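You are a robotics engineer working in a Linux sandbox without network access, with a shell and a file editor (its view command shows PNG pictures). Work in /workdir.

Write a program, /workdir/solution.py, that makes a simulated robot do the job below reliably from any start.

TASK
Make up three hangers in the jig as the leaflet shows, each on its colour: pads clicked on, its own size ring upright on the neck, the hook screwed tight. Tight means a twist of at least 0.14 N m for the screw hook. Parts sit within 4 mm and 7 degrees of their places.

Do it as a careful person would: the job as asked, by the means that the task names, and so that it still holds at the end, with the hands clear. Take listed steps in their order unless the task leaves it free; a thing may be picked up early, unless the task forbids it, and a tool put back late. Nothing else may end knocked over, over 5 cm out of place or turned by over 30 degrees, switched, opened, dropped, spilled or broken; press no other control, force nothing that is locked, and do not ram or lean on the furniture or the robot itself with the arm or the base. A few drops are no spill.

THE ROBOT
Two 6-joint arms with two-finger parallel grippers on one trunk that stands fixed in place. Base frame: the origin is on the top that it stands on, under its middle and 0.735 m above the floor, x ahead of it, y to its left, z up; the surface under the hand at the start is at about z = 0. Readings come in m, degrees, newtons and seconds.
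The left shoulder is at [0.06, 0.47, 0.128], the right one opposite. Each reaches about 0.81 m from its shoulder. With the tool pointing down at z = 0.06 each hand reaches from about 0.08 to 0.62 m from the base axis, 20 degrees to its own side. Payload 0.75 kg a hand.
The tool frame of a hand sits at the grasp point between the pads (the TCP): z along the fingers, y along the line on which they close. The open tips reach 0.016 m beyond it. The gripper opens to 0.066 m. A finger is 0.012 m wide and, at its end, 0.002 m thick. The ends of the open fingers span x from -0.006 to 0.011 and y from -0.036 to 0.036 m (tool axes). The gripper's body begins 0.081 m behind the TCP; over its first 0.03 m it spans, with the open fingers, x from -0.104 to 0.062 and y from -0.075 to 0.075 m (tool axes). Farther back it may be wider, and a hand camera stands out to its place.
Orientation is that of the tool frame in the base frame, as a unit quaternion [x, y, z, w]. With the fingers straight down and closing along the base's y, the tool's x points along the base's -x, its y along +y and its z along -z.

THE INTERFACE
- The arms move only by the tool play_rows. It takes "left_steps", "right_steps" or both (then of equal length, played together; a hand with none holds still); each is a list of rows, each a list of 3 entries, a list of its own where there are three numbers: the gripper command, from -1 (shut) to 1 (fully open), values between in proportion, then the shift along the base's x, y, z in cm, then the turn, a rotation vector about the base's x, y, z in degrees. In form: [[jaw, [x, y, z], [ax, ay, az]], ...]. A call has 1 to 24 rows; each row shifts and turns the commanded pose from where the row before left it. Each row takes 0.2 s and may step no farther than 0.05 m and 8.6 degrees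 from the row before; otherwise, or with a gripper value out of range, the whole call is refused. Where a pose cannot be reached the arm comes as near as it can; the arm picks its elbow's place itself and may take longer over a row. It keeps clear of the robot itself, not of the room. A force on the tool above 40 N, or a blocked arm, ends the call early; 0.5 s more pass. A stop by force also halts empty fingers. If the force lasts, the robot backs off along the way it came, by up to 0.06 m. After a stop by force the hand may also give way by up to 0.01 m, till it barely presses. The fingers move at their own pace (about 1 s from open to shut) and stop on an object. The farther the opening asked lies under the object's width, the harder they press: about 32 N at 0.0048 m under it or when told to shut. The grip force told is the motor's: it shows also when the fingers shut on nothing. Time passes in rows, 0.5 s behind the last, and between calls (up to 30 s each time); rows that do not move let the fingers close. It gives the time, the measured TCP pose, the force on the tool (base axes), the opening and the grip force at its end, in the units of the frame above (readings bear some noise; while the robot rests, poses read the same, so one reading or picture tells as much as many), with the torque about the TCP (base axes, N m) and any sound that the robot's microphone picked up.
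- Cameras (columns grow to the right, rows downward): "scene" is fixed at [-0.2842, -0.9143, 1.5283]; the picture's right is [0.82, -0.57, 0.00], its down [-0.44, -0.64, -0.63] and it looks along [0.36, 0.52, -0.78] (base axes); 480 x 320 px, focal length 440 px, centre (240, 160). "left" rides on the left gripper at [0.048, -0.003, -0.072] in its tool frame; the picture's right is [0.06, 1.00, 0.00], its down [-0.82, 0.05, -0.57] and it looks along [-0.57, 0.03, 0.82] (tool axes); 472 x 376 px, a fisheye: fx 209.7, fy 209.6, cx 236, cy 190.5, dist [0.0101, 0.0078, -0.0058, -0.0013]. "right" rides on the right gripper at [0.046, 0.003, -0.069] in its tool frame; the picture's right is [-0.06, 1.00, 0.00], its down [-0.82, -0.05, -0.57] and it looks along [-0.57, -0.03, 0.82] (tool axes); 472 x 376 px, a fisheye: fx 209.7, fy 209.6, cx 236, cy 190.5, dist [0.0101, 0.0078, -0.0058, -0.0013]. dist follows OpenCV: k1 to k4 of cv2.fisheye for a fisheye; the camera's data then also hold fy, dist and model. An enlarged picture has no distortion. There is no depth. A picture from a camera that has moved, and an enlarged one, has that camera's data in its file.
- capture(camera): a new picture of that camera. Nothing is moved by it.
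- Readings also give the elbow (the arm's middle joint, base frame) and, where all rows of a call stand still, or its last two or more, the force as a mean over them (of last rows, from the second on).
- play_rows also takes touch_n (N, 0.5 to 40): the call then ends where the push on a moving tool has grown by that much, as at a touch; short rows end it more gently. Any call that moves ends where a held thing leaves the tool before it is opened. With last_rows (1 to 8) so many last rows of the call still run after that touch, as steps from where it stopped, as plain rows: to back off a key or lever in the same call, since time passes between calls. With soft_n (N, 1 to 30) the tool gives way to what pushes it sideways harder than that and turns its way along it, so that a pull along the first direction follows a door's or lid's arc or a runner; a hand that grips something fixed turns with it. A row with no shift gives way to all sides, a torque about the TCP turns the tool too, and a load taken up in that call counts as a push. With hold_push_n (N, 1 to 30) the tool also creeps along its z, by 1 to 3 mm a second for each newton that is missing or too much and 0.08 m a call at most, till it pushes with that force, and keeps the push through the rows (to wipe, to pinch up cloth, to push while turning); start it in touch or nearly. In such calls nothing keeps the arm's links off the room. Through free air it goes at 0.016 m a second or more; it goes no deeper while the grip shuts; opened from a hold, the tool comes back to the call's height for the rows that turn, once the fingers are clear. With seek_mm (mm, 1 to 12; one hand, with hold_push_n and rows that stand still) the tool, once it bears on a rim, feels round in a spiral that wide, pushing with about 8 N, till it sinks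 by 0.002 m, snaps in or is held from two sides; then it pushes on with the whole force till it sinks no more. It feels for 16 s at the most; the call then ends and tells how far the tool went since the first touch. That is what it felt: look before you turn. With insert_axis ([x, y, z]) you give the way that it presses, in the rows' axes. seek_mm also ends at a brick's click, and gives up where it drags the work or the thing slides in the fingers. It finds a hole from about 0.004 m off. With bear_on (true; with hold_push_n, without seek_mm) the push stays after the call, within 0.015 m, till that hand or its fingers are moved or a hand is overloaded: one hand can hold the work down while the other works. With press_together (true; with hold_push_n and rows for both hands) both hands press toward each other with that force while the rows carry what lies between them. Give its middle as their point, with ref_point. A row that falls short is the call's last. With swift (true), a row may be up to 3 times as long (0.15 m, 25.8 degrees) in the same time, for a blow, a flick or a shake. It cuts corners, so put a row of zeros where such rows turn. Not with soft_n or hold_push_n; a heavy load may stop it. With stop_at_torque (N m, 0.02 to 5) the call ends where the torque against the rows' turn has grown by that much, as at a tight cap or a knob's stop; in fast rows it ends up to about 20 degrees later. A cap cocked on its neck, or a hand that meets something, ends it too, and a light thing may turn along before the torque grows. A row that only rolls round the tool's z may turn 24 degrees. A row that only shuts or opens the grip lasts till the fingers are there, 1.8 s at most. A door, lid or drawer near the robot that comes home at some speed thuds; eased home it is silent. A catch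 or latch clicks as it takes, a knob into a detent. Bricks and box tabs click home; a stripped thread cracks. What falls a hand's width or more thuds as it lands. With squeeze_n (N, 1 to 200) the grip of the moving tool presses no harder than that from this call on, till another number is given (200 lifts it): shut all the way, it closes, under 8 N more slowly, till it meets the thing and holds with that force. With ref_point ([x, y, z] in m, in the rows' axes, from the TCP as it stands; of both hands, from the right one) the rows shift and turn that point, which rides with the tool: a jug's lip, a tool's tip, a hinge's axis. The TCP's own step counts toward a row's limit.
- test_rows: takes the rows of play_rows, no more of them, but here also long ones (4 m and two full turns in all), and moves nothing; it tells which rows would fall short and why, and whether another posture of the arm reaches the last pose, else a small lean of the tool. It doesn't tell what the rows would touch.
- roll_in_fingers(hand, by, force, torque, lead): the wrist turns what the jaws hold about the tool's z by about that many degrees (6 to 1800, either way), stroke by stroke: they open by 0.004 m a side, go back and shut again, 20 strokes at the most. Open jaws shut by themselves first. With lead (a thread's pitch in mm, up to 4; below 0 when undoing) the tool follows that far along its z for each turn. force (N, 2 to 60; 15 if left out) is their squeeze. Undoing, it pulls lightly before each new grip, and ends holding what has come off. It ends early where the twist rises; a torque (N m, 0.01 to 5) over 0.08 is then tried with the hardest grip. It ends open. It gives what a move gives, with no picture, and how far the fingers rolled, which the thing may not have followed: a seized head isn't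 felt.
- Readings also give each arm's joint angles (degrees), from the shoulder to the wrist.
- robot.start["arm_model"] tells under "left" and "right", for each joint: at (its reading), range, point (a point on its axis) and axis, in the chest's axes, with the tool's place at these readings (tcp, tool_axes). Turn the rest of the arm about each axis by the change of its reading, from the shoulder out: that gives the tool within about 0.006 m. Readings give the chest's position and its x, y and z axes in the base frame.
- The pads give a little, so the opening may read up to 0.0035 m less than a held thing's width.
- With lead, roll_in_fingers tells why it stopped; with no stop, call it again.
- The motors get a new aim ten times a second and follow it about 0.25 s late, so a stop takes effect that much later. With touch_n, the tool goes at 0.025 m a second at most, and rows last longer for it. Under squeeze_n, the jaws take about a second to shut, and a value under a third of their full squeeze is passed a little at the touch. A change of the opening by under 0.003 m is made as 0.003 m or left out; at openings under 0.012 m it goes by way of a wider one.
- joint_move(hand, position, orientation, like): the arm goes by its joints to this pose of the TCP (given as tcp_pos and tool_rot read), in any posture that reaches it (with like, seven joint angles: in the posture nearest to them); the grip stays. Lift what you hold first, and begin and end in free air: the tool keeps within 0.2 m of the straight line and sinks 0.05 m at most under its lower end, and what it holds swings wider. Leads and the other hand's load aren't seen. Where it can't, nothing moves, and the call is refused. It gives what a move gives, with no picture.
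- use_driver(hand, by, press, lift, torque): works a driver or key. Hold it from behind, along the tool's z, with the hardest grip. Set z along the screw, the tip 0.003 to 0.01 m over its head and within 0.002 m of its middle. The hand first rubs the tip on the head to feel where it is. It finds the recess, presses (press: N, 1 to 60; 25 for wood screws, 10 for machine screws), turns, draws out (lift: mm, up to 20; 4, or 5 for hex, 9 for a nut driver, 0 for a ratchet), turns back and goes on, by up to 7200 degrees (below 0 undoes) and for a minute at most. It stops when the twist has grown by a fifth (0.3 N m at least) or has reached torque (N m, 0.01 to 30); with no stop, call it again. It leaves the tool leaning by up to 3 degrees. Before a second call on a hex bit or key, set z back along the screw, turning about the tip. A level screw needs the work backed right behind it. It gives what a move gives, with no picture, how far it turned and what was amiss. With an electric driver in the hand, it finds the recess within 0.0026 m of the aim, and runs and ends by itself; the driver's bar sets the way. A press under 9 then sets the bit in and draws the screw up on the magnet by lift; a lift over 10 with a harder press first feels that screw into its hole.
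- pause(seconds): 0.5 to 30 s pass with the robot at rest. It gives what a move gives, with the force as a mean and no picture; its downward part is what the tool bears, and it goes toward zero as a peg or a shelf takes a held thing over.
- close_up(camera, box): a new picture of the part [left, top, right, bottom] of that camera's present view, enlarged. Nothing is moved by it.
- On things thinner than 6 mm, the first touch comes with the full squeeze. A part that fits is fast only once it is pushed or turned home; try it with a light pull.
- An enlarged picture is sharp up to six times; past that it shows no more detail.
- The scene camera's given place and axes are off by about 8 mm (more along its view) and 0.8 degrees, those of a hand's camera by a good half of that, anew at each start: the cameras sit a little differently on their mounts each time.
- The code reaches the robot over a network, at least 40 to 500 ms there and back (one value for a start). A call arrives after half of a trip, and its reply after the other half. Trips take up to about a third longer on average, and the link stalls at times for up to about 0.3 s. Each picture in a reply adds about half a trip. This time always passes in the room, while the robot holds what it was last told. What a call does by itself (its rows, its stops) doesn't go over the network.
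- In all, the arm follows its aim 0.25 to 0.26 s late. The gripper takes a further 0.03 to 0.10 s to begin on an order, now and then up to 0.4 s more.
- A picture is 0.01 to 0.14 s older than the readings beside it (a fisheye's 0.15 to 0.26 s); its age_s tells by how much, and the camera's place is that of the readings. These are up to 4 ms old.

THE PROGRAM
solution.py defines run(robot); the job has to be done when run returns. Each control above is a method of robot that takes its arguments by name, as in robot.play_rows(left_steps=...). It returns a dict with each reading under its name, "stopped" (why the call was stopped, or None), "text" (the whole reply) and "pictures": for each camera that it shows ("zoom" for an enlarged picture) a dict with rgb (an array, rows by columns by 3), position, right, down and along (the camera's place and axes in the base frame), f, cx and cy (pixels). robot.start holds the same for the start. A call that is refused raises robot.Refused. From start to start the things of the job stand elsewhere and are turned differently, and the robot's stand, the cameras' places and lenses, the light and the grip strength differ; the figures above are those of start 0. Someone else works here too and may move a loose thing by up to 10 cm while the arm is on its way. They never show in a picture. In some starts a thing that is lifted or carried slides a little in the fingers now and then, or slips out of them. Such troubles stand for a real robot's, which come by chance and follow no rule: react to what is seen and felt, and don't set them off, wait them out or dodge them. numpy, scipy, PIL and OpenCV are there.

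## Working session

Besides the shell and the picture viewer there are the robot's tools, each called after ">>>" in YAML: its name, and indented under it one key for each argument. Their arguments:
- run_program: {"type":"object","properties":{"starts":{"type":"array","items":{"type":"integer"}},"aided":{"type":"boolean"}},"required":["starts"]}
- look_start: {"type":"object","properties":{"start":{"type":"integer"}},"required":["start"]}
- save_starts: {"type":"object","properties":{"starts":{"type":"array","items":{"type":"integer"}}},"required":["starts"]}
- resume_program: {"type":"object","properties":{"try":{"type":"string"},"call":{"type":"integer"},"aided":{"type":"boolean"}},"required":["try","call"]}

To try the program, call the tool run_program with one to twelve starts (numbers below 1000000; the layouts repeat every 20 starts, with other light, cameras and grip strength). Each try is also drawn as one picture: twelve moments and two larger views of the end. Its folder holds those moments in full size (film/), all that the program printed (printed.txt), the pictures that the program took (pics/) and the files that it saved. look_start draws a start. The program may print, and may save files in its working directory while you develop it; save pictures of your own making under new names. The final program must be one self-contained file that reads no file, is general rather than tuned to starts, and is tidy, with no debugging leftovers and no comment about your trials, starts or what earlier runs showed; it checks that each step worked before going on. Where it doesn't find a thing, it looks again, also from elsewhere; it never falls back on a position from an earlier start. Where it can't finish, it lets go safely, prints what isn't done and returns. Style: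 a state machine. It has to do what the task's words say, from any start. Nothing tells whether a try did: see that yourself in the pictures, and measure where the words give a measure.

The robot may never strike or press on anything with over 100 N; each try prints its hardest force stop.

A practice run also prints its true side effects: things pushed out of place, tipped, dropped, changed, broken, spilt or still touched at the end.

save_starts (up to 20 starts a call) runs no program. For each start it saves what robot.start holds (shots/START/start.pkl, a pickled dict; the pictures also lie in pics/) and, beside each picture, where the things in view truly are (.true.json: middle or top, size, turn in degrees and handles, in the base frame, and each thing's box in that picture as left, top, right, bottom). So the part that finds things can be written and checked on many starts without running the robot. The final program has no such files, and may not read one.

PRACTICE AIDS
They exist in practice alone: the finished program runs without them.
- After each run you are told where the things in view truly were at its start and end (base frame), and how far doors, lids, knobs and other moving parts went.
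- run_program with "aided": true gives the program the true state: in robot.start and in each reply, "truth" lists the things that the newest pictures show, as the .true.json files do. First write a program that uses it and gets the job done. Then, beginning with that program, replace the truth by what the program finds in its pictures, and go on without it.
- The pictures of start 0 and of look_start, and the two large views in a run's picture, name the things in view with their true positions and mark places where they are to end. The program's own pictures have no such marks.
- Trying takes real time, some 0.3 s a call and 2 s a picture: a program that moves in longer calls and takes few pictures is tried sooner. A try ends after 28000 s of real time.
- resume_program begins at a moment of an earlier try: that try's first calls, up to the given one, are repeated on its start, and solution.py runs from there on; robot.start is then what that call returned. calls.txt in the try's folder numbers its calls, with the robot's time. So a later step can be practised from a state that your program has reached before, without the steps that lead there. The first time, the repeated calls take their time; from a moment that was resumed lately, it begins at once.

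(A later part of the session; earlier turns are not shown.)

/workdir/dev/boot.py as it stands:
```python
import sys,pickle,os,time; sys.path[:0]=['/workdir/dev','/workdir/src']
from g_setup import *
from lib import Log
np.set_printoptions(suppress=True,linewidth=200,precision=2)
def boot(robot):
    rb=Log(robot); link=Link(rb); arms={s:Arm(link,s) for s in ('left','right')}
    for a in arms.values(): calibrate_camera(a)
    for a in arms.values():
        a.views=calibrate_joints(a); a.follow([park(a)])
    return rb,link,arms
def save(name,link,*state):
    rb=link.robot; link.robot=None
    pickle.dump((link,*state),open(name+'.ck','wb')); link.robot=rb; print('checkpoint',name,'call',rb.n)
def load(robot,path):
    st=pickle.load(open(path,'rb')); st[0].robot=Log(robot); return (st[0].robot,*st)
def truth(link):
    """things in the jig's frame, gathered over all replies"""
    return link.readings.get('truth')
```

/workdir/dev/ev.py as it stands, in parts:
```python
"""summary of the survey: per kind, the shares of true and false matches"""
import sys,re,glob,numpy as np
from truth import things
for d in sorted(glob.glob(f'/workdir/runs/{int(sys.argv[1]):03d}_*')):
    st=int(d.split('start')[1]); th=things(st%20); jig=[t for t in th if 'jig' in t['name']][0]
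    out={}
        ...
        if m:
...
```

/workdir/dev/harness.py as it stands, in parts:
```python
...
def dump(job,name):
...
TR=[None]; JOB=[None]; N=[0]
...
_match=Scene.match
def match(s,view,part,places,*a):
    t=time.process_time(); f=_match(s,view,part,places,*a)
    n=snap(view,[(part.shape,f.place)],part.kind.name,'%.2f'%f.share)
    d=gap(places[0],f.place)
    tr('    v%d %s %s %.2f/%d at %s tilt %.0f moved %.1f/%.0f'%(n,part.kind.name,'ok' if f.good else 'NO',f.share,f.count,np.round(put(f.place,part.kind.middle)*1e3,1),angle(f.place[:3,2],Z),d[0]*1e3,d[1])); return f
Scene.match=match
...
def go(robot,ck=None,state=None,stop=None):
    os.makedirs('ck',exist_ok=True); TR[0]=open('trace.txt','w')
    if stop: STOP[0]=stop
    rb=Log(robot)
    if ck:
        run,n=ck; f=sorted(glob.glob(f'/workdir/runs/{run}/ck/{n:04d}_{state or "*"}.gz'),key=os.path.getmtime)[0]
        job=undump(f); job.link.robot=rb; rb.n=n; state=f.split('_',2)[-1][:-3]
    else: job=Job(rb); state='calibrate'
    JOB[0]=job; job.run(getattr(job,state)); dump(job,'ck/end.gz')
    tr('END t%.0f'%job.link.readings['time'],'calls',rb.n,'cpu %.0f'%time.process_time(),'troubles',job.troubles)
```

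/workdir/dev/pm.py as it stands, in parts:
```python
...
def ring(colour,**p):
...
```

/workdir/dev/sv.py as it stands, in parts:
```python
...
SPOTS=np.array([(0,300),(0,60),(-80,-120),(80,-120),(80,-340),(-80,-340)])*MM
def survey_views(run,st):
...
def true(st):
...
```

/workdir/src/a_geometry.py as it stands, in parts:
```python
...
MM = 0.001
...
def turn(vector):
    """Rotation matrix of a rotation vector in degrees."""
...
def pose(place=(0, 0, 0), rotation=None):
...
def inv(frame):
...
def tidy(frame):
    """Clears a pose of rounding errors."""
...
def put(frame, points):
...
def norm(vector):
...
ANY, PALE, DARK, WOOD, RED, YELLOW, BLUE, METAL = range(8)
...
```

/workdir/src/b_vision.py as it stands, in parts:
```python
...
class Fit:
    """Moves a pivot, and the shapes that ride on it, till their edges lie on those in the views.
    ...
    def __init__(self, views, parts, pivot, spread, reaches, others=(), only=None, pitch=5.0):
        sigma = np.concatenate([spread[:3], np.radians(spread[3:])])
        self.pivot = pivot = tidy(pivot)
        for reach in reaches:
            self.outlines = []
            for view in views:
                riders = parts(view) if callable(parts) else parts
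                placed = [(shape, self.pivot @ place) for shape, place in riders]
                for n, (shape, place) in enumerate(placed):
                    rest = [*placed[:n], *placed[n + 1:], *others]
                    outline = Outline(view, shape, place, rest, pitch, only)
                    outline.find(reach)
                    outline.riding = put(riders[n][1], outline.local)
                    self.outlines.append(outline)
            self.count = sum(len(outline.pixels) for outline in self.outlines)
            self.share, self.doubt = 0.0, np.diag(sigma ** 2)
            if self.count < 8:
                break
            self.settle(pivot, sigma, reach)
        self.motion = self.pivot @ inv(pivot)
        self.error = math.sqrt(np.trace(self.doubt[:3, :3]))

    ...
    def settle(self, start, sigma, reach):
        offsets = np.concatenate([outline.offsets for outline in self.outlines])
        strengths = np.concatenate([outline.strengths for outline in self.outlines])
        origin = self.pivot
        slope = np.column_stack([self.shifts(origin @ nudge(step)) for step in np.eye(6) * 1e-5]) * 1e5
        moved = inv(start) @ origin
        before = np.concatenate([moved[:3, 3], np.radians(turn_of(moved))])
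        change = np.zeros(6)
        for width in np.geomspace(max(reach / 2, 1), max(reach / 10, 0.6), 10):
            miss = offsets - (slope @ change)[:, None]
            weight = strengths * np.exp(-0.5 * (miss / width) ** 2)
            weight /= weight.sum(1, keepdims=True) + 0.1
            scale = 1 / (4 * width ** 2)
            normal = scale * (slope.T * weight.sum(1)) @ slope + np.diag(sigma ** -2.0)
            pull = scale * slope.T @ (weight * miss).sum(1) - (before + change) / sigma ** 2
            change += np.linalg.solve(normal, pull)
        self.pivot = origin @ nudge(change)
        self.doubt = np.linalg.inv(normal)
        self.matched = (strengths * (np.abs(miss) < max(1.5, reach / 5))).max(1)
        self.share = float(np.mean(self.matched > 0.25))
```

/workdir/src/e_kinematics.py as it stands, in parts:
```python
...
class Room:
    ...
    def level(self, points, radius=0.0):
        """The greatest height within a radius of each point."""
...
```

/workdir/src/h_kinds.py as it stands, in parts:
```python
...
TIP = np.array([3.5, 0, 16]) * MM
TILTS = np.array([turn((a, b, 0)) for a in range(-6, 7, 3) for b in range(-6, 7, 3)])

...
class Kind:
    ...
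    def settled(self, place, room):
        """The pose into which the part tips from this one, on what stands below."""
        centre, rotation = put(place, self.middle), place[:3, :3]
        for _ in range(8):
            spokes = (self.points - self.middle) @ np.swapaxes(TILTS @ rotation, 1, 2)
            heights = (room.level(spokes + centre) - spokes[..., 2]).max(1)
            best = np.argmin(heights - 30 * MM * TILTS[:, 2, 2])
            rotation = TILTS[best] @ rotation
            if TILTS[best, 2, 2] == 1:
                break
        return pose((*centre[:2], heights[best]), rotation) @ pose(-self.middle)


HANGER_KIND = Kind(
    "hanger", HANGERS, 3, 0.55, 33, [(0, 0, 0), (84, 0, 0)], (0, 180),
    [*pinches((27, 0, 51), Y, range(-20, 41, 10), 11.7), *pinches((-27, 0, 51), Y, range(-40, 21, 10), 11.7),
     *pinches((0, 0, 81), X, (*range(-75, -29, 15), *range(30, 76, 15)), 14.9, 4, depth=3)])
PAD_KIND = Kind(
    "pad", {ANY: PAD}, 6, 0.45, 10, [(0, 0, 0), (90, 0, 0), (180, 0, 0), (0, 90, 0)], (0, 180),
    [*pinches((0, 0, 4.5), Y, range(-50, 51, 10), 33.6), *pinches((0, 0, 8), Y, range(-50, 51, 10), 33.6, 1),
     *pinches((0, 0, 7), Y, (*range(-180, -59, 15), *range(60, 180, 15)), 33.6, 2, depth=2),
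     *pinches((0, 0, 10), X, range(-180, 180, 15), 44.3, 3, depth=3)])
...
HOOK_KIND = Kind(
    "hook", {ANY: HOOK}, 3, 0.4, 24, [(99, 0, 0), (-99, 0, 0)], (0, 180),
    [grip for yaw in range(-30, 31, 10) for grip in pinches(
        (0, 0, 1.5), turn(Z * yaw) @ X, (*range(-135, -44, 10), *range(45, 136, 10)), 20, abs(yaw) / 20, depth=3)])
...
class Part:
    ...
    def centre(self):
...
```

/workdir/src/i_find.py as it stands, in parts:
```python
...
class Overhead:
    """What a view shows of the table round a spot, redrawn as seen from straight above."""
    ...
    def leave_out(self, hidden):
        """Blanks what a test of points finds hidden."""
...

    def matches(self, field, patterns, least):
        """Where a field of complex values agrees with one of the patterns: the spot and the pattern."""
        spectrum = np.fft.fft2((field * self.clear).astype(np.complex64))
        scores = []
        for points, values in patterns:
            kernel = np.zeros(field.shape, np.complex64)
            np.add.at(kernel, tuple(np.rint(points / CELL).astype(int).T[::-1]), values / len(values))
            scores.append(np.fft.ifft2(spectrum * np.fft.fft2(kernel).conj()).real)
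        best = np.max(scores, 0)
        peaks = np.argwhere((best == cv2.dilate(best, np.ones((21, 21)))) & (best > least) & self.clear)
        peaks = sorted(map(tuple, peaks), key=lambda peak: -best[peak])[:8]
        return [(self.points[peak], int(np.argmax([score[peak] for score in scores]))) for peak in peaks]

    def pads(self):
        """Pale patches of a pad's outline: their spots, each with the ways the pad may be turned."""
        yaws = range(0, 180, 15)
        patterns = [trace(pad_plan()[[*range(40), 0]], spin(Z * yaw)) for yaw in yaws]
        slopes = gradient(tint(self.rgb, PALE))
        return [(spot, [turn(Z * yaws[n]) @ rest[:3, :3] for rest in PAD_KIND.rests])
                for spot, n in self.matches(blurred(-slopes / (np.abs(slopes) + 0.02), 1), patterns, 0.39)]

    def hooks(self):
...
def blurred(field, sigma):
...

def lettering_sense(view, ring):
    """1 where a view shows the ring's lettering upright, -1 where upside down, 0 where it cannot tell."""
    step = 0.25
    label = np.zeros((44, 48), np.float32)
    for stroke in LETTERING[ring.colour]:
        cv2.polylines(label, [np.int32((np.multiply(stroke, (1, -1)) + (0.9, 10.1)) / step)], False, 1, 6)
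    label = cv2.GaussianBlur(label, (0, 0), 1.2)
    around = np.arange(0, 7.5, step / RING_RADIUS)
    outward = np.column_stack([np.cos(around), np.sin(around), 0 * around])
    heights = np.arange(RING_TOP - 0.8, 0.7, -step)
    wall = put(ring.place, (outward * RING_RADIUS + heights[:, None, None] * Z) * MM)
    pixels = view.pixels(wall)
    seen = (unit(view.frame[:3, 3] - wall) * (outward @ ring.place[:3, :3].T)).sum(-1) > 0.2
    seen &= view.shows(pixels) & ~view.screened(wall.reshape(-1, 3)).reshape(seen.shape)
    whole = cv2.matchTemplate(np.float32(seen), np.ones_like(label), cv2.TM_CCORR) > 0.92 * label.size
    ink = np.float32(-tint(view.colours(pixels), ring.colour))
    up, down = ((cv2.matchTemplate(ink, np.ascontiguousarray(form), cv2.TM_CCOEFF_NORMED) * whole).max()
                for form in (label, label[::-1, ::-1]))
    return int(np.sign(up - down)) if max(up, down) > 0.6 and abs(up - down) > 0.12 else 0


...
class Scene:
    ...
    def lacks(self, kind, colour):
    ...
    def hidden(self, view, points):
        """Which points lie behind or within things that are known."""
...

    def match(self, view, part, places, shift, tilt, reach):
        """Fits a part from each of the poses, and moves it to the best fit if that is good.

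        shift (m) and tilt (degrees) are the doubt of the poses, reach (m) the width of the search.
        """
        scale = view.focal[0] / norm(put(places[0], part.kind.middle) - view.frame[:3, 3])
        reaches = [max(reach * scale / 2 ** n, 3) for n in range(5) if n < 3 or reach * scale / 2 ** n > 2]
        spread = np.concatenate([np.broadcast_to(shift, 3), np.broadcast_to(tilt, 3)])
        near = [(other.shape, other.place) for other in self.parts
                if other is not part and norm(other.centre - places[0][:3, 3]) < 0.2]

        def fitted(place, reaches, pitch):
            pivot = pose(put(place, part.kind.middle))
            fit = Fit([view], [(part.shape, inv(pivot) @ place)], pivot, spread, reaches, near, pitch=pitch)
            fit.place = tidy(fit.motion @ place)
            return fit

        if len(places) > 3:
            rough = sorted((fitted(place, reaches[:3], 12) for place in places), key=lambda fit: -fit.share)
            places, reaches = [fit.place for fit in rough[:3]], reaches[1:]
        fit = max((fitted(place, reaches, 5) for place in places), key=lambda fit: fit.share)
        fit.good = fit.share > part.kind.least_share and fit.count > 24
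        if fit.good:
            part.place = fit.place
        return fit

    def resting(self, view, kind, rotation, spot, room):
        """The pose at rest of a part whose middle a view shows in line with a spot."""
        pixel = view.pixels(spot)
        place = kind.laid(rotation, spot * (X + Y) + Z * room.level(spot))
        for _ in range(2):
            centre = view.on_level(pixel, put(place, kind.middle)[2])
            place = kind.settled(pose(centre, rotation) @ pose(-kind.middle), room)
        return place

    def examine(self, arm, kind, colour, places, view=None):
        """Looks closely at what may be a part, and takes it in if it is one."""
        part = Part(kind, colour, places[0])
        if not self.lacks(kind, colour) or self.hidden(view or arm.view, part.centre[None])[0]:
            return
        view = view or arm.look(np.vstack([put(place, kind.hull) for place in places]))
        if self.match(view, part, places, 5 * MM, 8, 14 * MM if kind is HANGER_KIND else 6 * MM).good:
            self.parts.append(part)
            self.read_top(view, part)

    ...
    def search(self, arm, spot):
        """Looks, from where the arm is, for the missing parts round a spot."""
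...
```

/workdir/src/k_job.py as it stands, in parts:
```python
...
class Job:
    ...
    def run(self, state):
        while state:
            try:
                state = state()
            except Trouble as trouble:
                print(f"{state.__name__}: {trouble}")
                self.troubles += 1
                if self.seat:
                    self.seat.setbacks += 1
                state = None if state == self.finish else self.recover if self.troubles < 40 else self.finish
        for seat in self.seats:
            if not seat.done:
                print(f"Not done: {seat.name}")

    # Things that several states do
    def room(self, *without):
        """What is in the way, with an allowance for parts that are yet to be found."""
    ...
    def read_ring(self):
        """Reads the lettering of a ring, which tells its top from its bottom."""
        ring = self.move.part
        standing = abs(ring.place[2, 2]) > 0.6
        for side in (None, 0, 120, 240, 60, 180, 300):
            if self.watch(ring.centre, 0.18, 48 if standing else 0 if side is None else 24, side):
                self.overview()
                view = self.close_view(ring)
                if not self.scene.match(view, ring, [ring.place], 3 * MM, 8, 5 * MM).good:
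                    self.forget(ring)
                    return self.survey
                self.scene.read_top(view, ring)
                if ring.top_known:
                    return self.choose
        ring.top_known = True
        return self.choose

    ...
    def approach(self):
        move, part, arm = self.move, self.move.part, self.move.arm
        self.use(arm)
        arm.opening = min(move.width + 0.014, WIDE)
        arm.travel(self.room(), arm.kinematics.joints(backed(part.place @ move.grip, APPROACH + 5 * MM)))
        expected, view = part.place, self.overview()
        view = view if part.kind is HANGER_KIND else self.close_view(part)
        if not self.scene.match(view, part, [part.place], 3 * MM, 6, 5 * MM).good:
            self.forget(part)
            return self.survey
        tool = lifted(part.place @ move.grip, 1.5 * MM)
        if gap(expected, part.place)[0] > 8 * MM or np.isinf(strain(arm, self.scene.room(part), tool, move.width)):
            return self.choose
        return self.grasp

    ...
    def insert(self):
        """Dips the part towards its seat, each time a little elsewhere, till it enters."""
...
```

View /workdir/view/t.png

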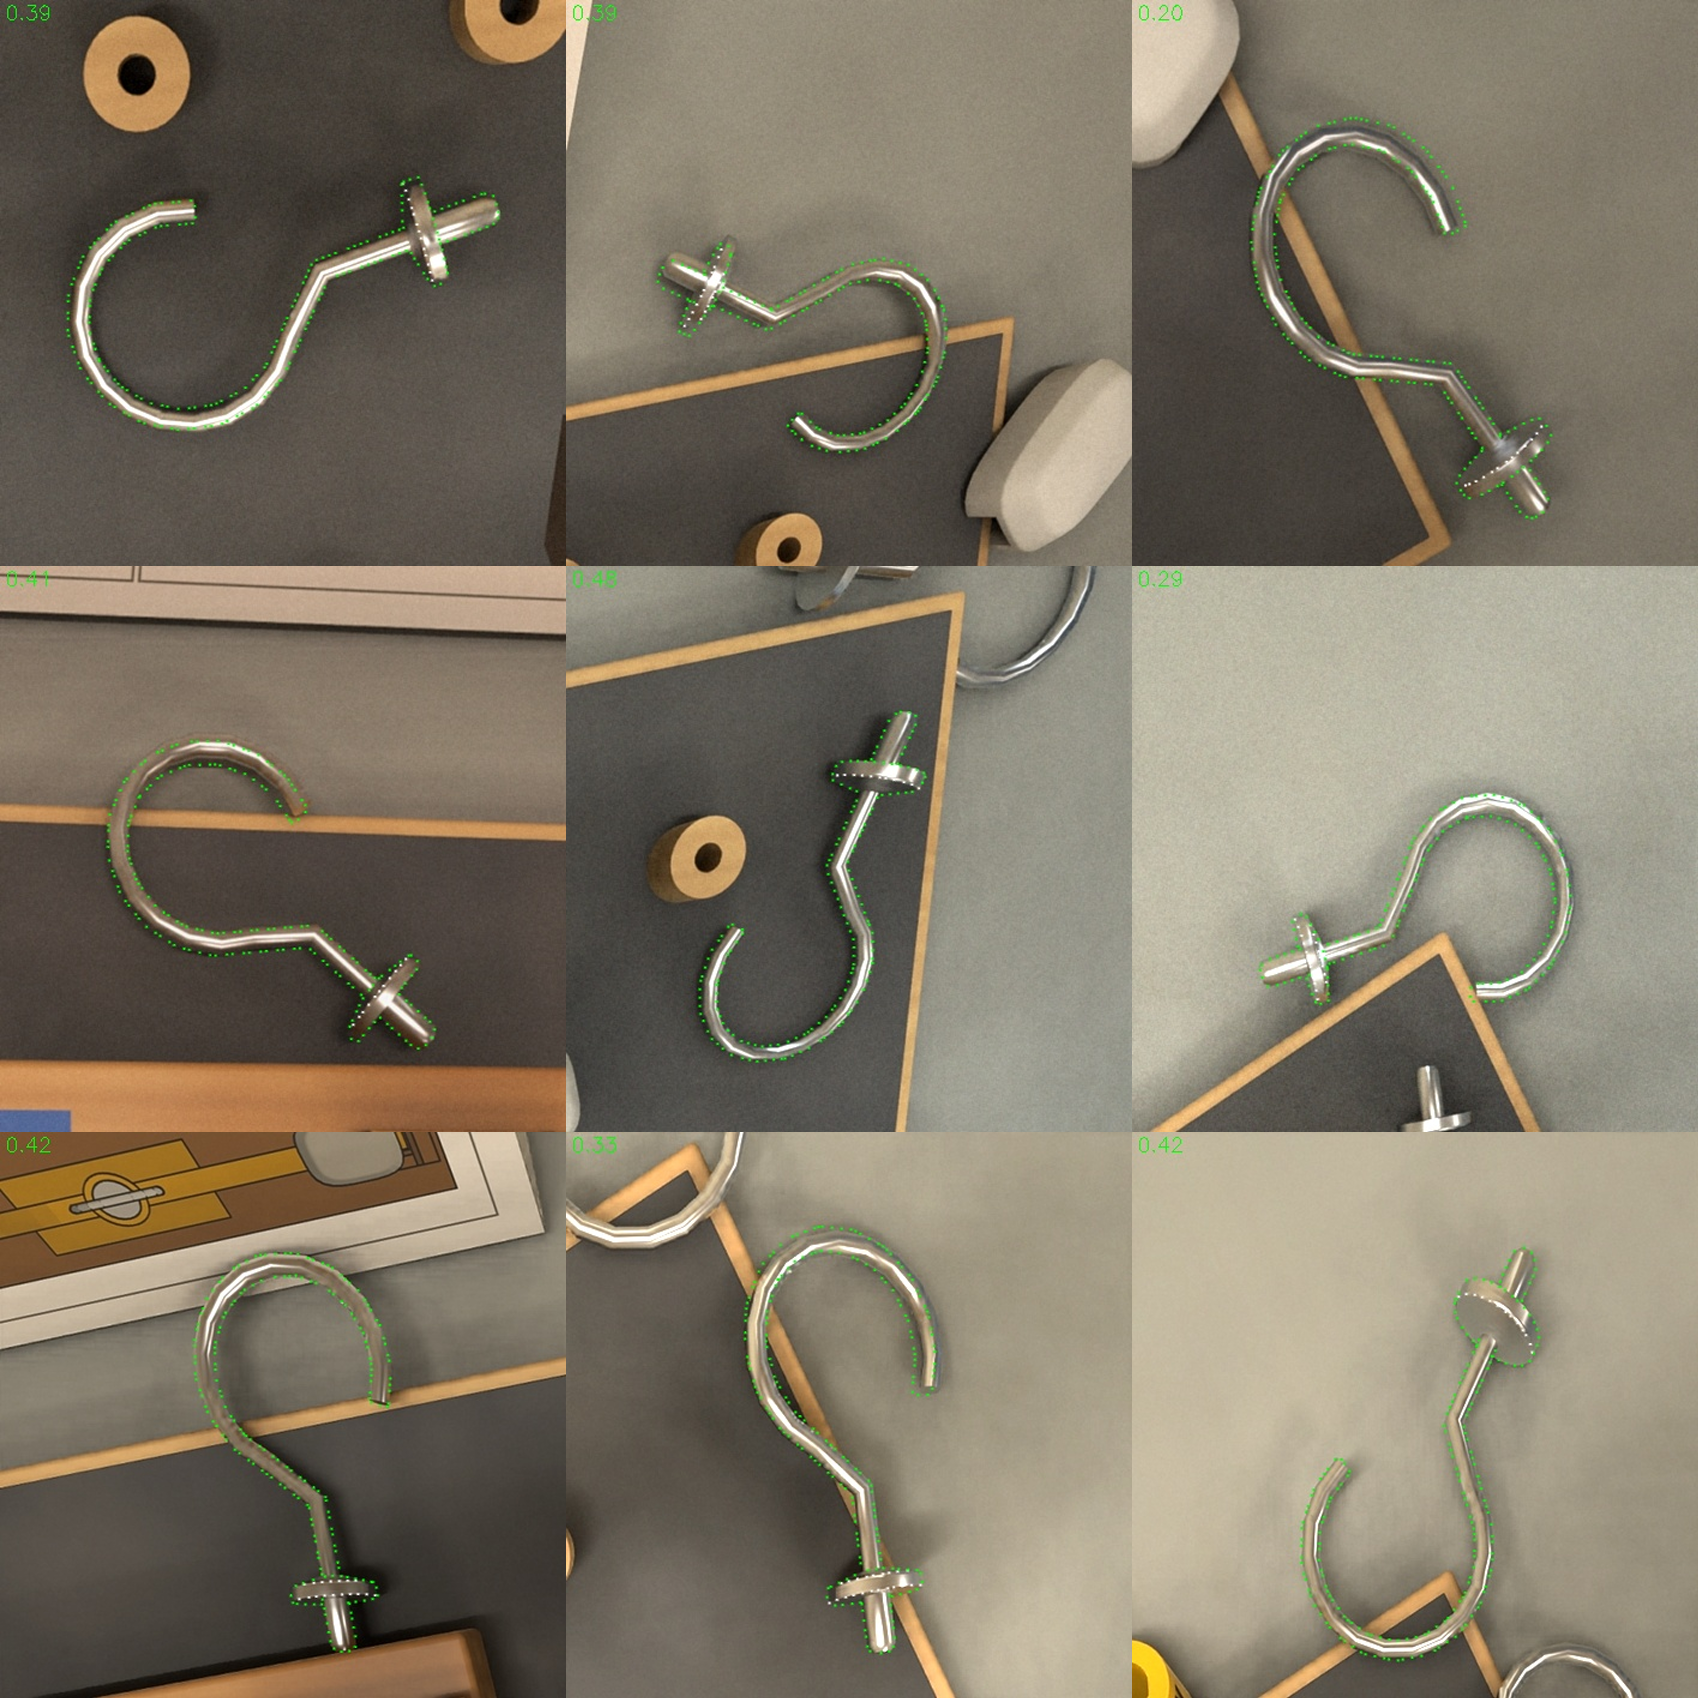

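```bash
cd /workdir/dev; cat > t28.py <<'E'
from sv import *
T=[];F=[]
for st in range(10):
    vs,arms=survey_views(30,st); th=true(st); sc=Scene(list(arms.values())); t=[];f=[]
    for k,v in enumerate(vs):
        o=Overhead(v,np.r_[SPOTS[k//2],.011]); o.leave_out(lambda p:sc.hidden(v,p))
        b=cv2.blur(o.rgb,(13,13)); 
        lum=b.sum(-1); 
        board=o.clear&(np.abs(o.points[...,0])<.155)&(np.abs(o.points[...,1])<.41)&(np.abs(o.points[...,1])>.17)
        for spot,_ in o.pads():
            i=np.unravel_index(np.argmin(np.linalg.norm(o.points-spot,axis=-1)),lum.shape); d=min(norm((x['c']-spot)[:2]) for x in th if x['kind']=='pad')
            r,g,bl=b[i]; (t if d<.008 else f).append((r/bl,g/bl,lum[i]/np.percentile(lum[o.clear],50),lum[i]/np.percentile(lum[o.clear],90),lum[i]))
    t=np.array(t);f=np.array(f)
    print(st,len(t),t.min(0),t.max(0)); f=f[(f[:,0]>.9)&(f[:,0]<1.8)]; print('    false',len(f),np.sort(f[:,3])[::-1][:6])
E
python3 t28.py
```

```text
0 20 [  1.08   1.07   1.42   1.04 435.01] [  1.17   1.12   2.1    1.5  610.05]
    false 10 [0.97 0.96 0.95 0.95 0.49 0.49]
1 12 [  1.31   1.16   1.6    1.28 387.67] [  1.36   1.2    2.37   1.54 491.22]
    false 8 [1.48 1.48 1.34 1.31 0.52 0.51]
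2 18 [  1.15   1.12   1.41   1.04 505.83] [  1.37   1.22   2.13   1.49 730.92]
    false 6 [0.62 0.52 0.49 0.46 0.42 0.39]
3 16 [  1.13   1.08   1.53   1.   353.59] [  1.23   1.14   2.67   1.82 665.18]
    false 9 [1.04 0.86 0.8  0.54 0.47 0.46]
4 18 [  1.1    1.07   1.79   1.07 465.5 ] [  1.26   1.14   2.38   1.58 692.02]
    false 9 [1.08 0.74 0.72 0.51 0.5  0.5 ]
5 18 [  1.2    1.13   1.29   0.95 385.98] [  1.29   1.18   2.66   1.88 616.07]
    false 7 [0.88 0.84 0.83 0.6  0.59 0.48]
6 20 [  1.21   1.1    1.43   1.09 402.33] [  1.26   1.13   2.46   1.7  640.92]
    false 7 [0.51 0.5  0.45 0.42 0.41 0.4 ]
7 20 [  1.08   1.06   1.36   0.99 434.29] [  1.28   1.15   2.2    1.53 692.33]
    false 3 [0.49 0.42 0.38]
8 14 [  1.21   1.12   1.42   1.03 406.18] [  1.31   1.18   2.31   1.44 653.1 ]
    false 7 [1.09 0.49 0.49 0.48 0.47 0.37]
9 22 [  1.2    1.13   1.66   1.17 396.23] [  1.27   1.17   2.24   1.58 592.04]
    false 3 [0.86 0.66 0.51]
```

```bash
cd /workdir/src; python3 - <<'E'
s=open('b_vision.py').read()
s=s.replace('''            self.share, self.doubt = 0.0, np.diag(sigma ** 2)
''','''            self.share, self.doubt = 0.0, np.diag(sigma ** 2)
            self.misses = np.full(self.count, np.inf)
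''')
s=s.replace('''        self.matched = (strengths * (np.abs(miss) < max(1.5, reach / 5))).max(1)
        self.share = float(np.mean(self.matched > 0.25))
''','''        self.misses = np.where(strengths > 0.25, np.abs(miss), np.inf).min(1)
        self.share = float(np.mean(self.misses < max(1.5, reach / 5)))
''')
open('b_vision.py','w').write(s)
s=open('i_find.py').read()
s=s.replace('''        return [(spot, [turn(Z * yaws[n]) @ rest[:3, :3] for rest in PAD_KIND.rests])
                for spot, n in self.matches(blurred(-slopes / (np.abs(slopes) + 0.02), 1), patterns, 0.39)]
''','''        red, _, blue = np.moveaxis(cv2.blur(self.rgb, (13, 13)), -1, 0)
        cream = (red > 0.95 * blue) & (red < 1.6 * blue) & (blue > 1.12 * np.median(blue[self.clear]))
        return [(spot, [turn(Z * yaws[n]) @ rest[:3, :3] for rest in PAD_KIND.rests])
                for spot, n in self.matches(blurred(-slopes / (np.abs(slopes) + 0.02), 1), patterns, 0.33, cream)]
''')
s=s.replace("def matches(self, field, patterns, least):","def matches(self, field, patterns, least, allowed=True):")
s=s.replace("& (best > least) & self.clear)","& (best > least) & self.clear & allowed)")
a=s.index("    def match(self"); b=s.index("    def resting")
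s=s[:a]+'''    def match(self, view, part, places, shift, tilt, reach, loose=False):
        """Fits a part from each of the poses, and moves it to the best fit if that is good.

        shift (m) and tilt (degrees) are the doubt of the poses, reach (m) the width of the search.
        A loose part is expected to be at rest on what stands below, and in its commonest way.
        """
        kind = part.kind
        scale = view.focal[0] / norm(put(places[0], kind.middle) - view.frame[:3, 3])
        reaches = [max(reach * scale / 2 ** n, 3) for n in range(5) if n < 3 or reach * scale / 2 ** n > 2]
        spread = np.concatenate([np.broadcast_to(shift, 3), np.broadcast_to(tilt, 3)])
        near = [(other.shape, other.place) for other in self.parts
                if other is not part and norm(other.centre - places[0][:3, 3]) < 0.2]

        def fitted(place, reaches, pitch=5, spread=spread):
            pivot = pose(put(place, kind.middle))
            fit = Fit([view], [(part.shape, inv(pivot) @ place)], pivot, spread, reaches, near, pitch=pitch)
            fit.place = tidy(fit.motion @ place)
            fit.score = fit.share if fit.count < 25 or kind is not HOOK_KIND else hook_score(fit, scale)
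            fit.rank = fit.score - 0.1 * (loose and kind is PAD_KIND and fit.place[2, 2] < 0.8)
            return fit

        if len(places) > 3:
            rough = sorted((fitted(place, reaches[:3], 12) for place in places), key=lambda fit: -fit.rank)
            places, reaches = [fit.place for fit in rough[:3]], reaches[1:]
        fit = max((fitted(place, reaches) for place in places), key=lambda fit: fit.rank)
        if loose and kind is not HANGER_KIND:
            place = self.resting(view, kind, fit.place[:3, :3], put(fit.place, kind.middle), self.ground)
            rested = fitted(place, reaches[-3:], spread=np.array([2 * MM, 2 * MM, 0.15 * MM, 0.4, 0.4, 6]))
            fit = rested if rested.score > fit.score - 0.08 else fit
        fit.good = fit.score > kind.least_share and fit.count > 24
        if fit.good:
            part.place = fit.place
        return fit

'''+s[b:]
s=s.replace('''def lettering_sense''','''def hook_score(fit, scale):
    """The share of a hook's outline that was found, in the loop or in the stem, whichever has less.

    The rim of polished wire mirrors what lies behind it, so that its edges are given some slack.
    """
    found = fit.misses < max(0.9 * MM * scale, 1.5)
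    stem = fit.outlines[0].local[:, 2] < 32 * MM
    return min(found[chosen].mean() for chosen in (stem, ~stem) if chosen.sum() > 10)


def lettering_sense''')
s=s.replace("if not self.lacks(kind, colour) or self.hidden(view or arm.view, part.centre[None])[0]:","if not self.lacks(kind, colour) or self.hidden(view or arm.view, put(places[0], kind.points)).mean() > 0.35:")
s=s.replace("14 * MM if kind is HANGER_KIND else 6 * MM).good","14 * MM if kind is HANGER_KIND else 6 * MM, True).good")
open('i_find.py','w').write(s)
s=open('h_kinds.py').read()
s=s.replace('''        for _ in range(8):
            spokes = (self.points - self.middle) @ np.swapaxes(TILTS @ rotation, 1, 2)
            heights = (room.level(spokes + centre) - spokes[..., 2]).max(1)
            best = np.argmin(heights - 30 * MM * TILTS[:, 2, 2])
            rotation = TILTS[best] @ rotation
            if TILTS[best, 2, 2] == 1:
                break
''','''        for tilts in TIPPINGS:
            spokes = (self.points - self.middle) @ np.swapaxes(tilts @ rotation, 1, 2)
            heights = (room.level(spokes + centre) - spokes[..., 2]).max(1)
            best = np.argmin(heights - 10 * MM * tilts[:, 2, 2])
            rotation = tilts[best] @ rotation
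''')
s=s.replace("TILTS = np.array([turn((a, b, 0)) for a in range(-6, 7, 3) for b in range(-6, 7, 3)])","""TIPPINGS = [np.array([turn((a * step, b * step, 0)) for a in range(-2, 3) for b in range(-2, 3)])
            for step in (3, 3, 3, 3, 3, 3, 1, 0.5)]""")
s=s.replace('"hook", {ANY: HOOK}, 3, 0.4,','"hook", {ANY: HOOK}, 3, 0.42,')
open('h_kinds.py','w').write(s)
s=open('k_job.py').read()
s=s.replace("self.scene.match(view, ring, [ring.place], 3 * MM, 8, 5 * MM)","self.scene.match(view, ring, [ring.place], 3 * MM, 8, 5 * MM, True)")
s=s.replace("self.scene.match(view, part, [part.place], 3 * MM, 6, 5 * MM)","self.scene.match(view, part, [part.place], 3 * MM, 6, 5 * MM, True)")
s=s.replace('''        for seat in self.seats:
            if not seat.done:
                print(f"Not done: {seat.name}")
''','''        undone = [seat.name for seat in self.seats if not seat.done]
        print("Not done: " + ", ".join(undone) if undone else "All three hangers are made up.")
''')
open('k_job.py','w').write(s)
s=open('../dev/harness.py').read()
s=s.replace("t=time.process_time(); f=_match(s,view,part,places,*a)","""if TR[0]: os.makedirs('m',exist_ok=True); dump((view,part,list(places),a,[p for p in s.parts if p is not part],sys._getframe(1).f_code.co_name),f'm/{N[0]+1:03d}.gz')
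    f=_match(s,view,part,places,*a)""").replace("f.share,f.count","f.score,f.count").replace("'%.2f'%f.share","'%.2f'%f.score")
s=s.replace("    JOB[0]=job; job.run","    JOB[0]=job; sys.stdout=TR[0]; job.run")
open('../dev/harness.py','w').write(s)
E
cat > /workdir/solution.py <<'E'
import sys; sys.path.insert(0,'/workdir/dev')
from harness import *
def run(robot): go(robot,stop=lambda job,name:job.troubles>=3)
E
cd ../dev; python3 -c "import harness"
```

```text
(no output)
```

>>> run_program:
  starts: [0,9,13]

```text
start 0: the program ran to its end; ended at 1936 s after 1292 calls; force stops 0; side effects: none; picture: runs/032_start0/film.png
truly, at the start (base frame, m): yellow hanger middle [0.37, 0.367, 0.055], turned 0.0 degrees; yellow size ring middle [0.404, -0.148, 0.019], turned -45.0 degrees; red hanger middle [0.417, 0.445, 0.055], turned 3.0 degrees; red size ring middle [0.187, -0.049, 0.013], turned -85.0 degrees; blue hanger middle [0.37, 0.305, 0.055], turned 0.0 degrees; blue size ring middle [0.363, -0.339, 0.014], turned -43.0 degrees; screw hook middle [0.514, -0.002, 0.017], turned 138.0 degrees; shoulder pad middle [0.429, -0.205, 0.022], turned 100.0 degrees; shoulder pad middle [0.547, -0.182, 0.017], turned 72.0 degrees; screw hook middle [0.54, -0.325, 0.007], turned -13.0 degrees; shoulder pad middle [0.308, -0.177, 0.022], turned -169.0 degrees; shoulder pad middle [0.224, -0.117, 0.022], turned -175.0 degrees; screw hook middle [0.469, -0.295, 0.018], turned -110.0 degrees; shoulder pad middle [0.245, -0.299, 0.022], turned 39.0 degrees; shoulder pad middle [0.196, 0.014, 0.019], turned 172.0 degrees; hanger jig middle [0.37, 0.09, 0.027], turned -90.0 degrees
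truly, at the end (base frame, m): yellow hanger middle [0.291, 0.091, 0.075], turned -90.0 degrees; yellow size ring middle [0.291, 0.09, 0.111], turned 34.0 degrees; red hanger middle [0.372, 0.091, 0.075], turned 90.0 degrees; red size ring middle [0.371, 0.091, 0.111], turned -158.0 degrees; blue hanger middle [0.451, 0.091, 0.075], turned 90.0 degrees; blue size ring middle [0.452, 0.091, 0.111], turned 105.0 degrees; screw hook middle [0.515, -0.002, 0.017], turned 138.0 degrees; shoulder pad middle [0.451, -0.023, 0.059], turned 90.0 degrees; shoulder pad middle [0.291, -0.023, 0.059], turned 90.0 degrees; screw hook middle [0.54, -0.325, 0.007], turned -13.0 degrees; shoulder pad middle [0.372, 0.205, 0.059], turned 90.0 degrees; shoulder pad middle [0.291, 0.205, 0.059], turned -90.0 degrees; screw hook middle [0.451, 0.091, 0.15], turned 165.0 degrees; shoulder pad middle [0.372, -0.023, 0.059], turned -90.0 degrees; shoulder pad middle [0.452, 0.205, 0.059], turned -90.0 degrees; yellow rain smock middle [0.401, -0.585, 0.034], its own corners (two of the hem, then the upper outer ends) [[0.368, -0.594, 0.006], [0.352, -0.61, 0.007], [0.397, -0.695, 0.005], [0.321, -0.495, 0.005]], the middle of its top edge [0.539, -0.62, 0.005], 25% lying open

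start 9: the program ran to its end; ended at 1112 s after 860 calls; force stops 0; side effects: hanger yellow pad1 is still touched; picture: runs/032_start9/film.png
truly, at the start (base frame, m): yellow hanger middle [0.47, 0.4, 0.051], turned 177.0 degrees; yellow size ring middle [0.547, -0.246, 0.013], turned 8.0 degrees; red hanger middle [0.421, 0.513, 0.051], turned 22.0 degrees; red size ring middle [0.218, -0.182, 0.019], turned -38.0 degrees; blue hanger middle [0.37, 0.305, 0.055], turned 0.0 degrees; blue size ring middle [0.427, -0.171, 0.019], turned 149.0 degrees; screw hook middle [0.554, -0.336, 0.011], turned -147.0 degrees; shoulder pad middle [0.293, -0.158, 0.022], turned 145.0 degrees; shoulder pad middle [0.513, -0.173, 0.022], turned -37.0 degrees; screw hook middle [0.523, -0.036, 0.018], turned 86.0 degrees; shoulder pad middle [0.381, -0.274, 0.022], turned -142.0 degrees; shoulder pad middle [0.251, -0.355, 0.011], turned -7.0 degrees; screw hook middle [0.469, -0.333, 0.014], turned 65.0 degrees; shoulder pad middle [0.313, -0.343, 0.017], turned 74.0 degrees; shoulder pad middle [0.314, -0.237, 0.022], turned 25.0 degrees; hanger jig middle [0.37, 0.09, 0.027], turned -90.0 degrees
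truly, at the end (base frame, m): yellow hanger middle [0.295, 0.095, 0.075], turned 90.0 degrees; yellow size ring middle [0.549, -0.245, 0.013], turned 6.0 degrees; red hanger middle [0.374, 0.096, 0.075], turned -90.0 degrees; red size ring middle [0.219, -0.18, 0.019], turned -38.0 degrees; blue hanger middle [0.454, 0.098, 0.075], turned 90.0 degrees; blue size ring middle [0.428, -0.169, 0.019], turned 150.0 degrees; screw hook middle [0.555, -0.335, 0.011], turned -148.0 degrees; shoulder pad middle [0.453, 0.212, 0.059], turned 90.0 degrees; shoulder pad middle [0.371, -0.026, 0.089], turned -91.0 degrees; screw hook middle [0.527, -0.031, 0.018], turned 77.0 degrees; shoulder pad middle [0.373, 0.21, 0.059], turned 91.0 degrees; shoulder pad middle [0.375, -0.018, 0.059], turned -90.0 degrees; screw hook middle [0.47, -0.332, 0.014], turned 63.0 degrees; shoulder pad middle [0.455, -0.016, 0.059], turned -90.0 degrees; shoulder pad middle [0.294, 0.209, 0.059], turned -90.0 degrees; hanger jig middle [0.375, 0.097, 0.027], turned -90.0 degrees

start 13: the program ran to its end; ended at 1371 s after 963 calls; force stops 0; side effects: none; picture: runs/032_start13/film.png
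truly, at the start (base frame, m): yellow hanger middle [0.37, 0.367, 0.055], turned 0.0 degrees; yellow size ring middle [0.215, -0.044, 0.019], turned 52.0 degrees; red hanger middle [0.459, 0.429, 0.053], turned -173.0 degrees; red size ring middle [0.354, -0.151, 0.019], turned -19.0 degrees; blue hanger middle [0.37, 0.305, 0.055], turned 0.0 degrees; blue size ring middle [0.216, 0.017, 0.019], turned -60.0 degrees; screw hook middle [0.443, -0.145, 0.018], turned -169.0 degrees; shoulder pad middle [0.222, 0.097, 0.022], turned 76.0 degrees; shoulder pad middle [0.247, -0.099, 0.022], turned 170.0 degrees; screw hook middle [0.244, -0.34, 0.011], turned 102.0 degrees; shoulder pad middle [0.495, -0.343, 0.018], turned 137.0 degrees; shoulder pad middle [0.193, -0.207, 0.017], turned -107.0 degrees; screw hook middle [0.541, -0.269, 0.012], turned -32.0 degrees; shoulder pad middle [0.296, -0.179, 0.022], turned 88.0 degrees; shoulder pad middle [0.318, -0.313, 0.022], turned 22.0 degrees; hanger jig middle [0.37, 0.09, 0.027], turned -90.0 degrees
truly, at the end (base frame, m): yellow hanger middle [0.292, 0.09, 0.075], turned -90.0 degrees; yellow size ring middle [0.292, 0.091, 0.111], turned 88.0 degrees; red hanger middle [0.371, 0.091, 0.075], turned 90.0 degrees; red size ring middle [0.372, 0.091, 0.111], turned 39.0 degrees; blue hanger middle [0.451, 0.089, 0.075], turned 90.0 degrees; blue size ring middle [0.451, 0.089, 0.111], turned -99.0 degrees; screw hook middle [0.371, 0.091, 0.15], turned 120.0 degrees; shoulder pad middle [0.452, 0.203, 0.059], turned 90.0 degrees; shoulder pad middle [0.292, 0.204, 0.059], turned 90.0 degrees; screw hook middle [0.244, -0.34, 0.011], turned 101.0 degrees; shoulder pad middle [0.371, -0.023, 0.059], turned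 -90.0 degrees; shoulder pad middle [0.292, -0.024, 0.059], turned -90.0 degrees; screw hook middle [0.451, 0.089, 0.15], turned 123.0 degrees; shoulder pad middle [0.372, 0.205, 0.059], turned 90.0 degrees; shoulder pad middle [0.451, -0.025, 0.059], turned -90.0 degrees; yellow rain smock middle [0.401, -0.585, 0.034], its own corners (two of the hem, then the upper outer ends) [[0.368, -0.594, 0.006], [0.352, -0.61, 0.007], [0.397, -0.695, 0.005], [0.321, -0.495, 0.005]], the middle of its top edge [0.539, -0.62, 0.005], 25% lying open
```

```bash
cd /workdir/dev; python3 ev.py 32; wc -l ../runs/032*/trace.txt
```

```text
0
   hanger 94 91 83
   pad -34x -29x -33x -36x 70 88 84 76 80 79
   ring 96L0 91L-1 85L0
   hook -41(v12 e7 t96/97) -11x -39(v14 e7 t96/97) 52(v19 e7 t97/96) -04(v20 e17 t107/96) -41(v21 e8 t97/97) -09(v22 e20 t97/97) -42(v23 e8 t97/97) -08(v24 e20 t97/97) -25(v26 e6 t96/96) 79(v27 e6 t97/96) -06x -35(v29 e6 t96/96) 78(v30 e6 t97/96)
13
   hanger 95 89 94
   pad -33x -32x 69(v7 e1 t17/0) 78(v8 e3 t10/0) 70 73 77(v14 e5 t10/0) 73
   ring 98L1 89L0 96L1
   hook 54(v9 e7 t96/96) 54(v10 e7 t87/87) -11x 44(v15 e7 t89/88)
9
   hanger 87 85 94
   pad -33x -33x 66 93 -19x -24x 68 63 84 64(v17 e3 t9/0)
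   ring 93L1 99L1 91L0
   hook -32(v11 e7 t105/96) -26(v18 e7 t102/102) 51(v19 e7 t88/87) -01(v20 e17 t88/102) -11x -31(v22 e7 t101/102) -08(v23 e10 t109/96) -31(v24 e8 t95/96) -35(v25 e8 t102/102) -01(v26 e18 t87/102) -40(v27 e8 t102/102) -11(v28 e10 t106/96) 49(v29 e7 t102/102)
  434 ../runs/032_start0/trace.txt
  387 ../runs/032_start13/trace.txt
  353 ../runs/032_start9/trace.txt
 1174 total
```

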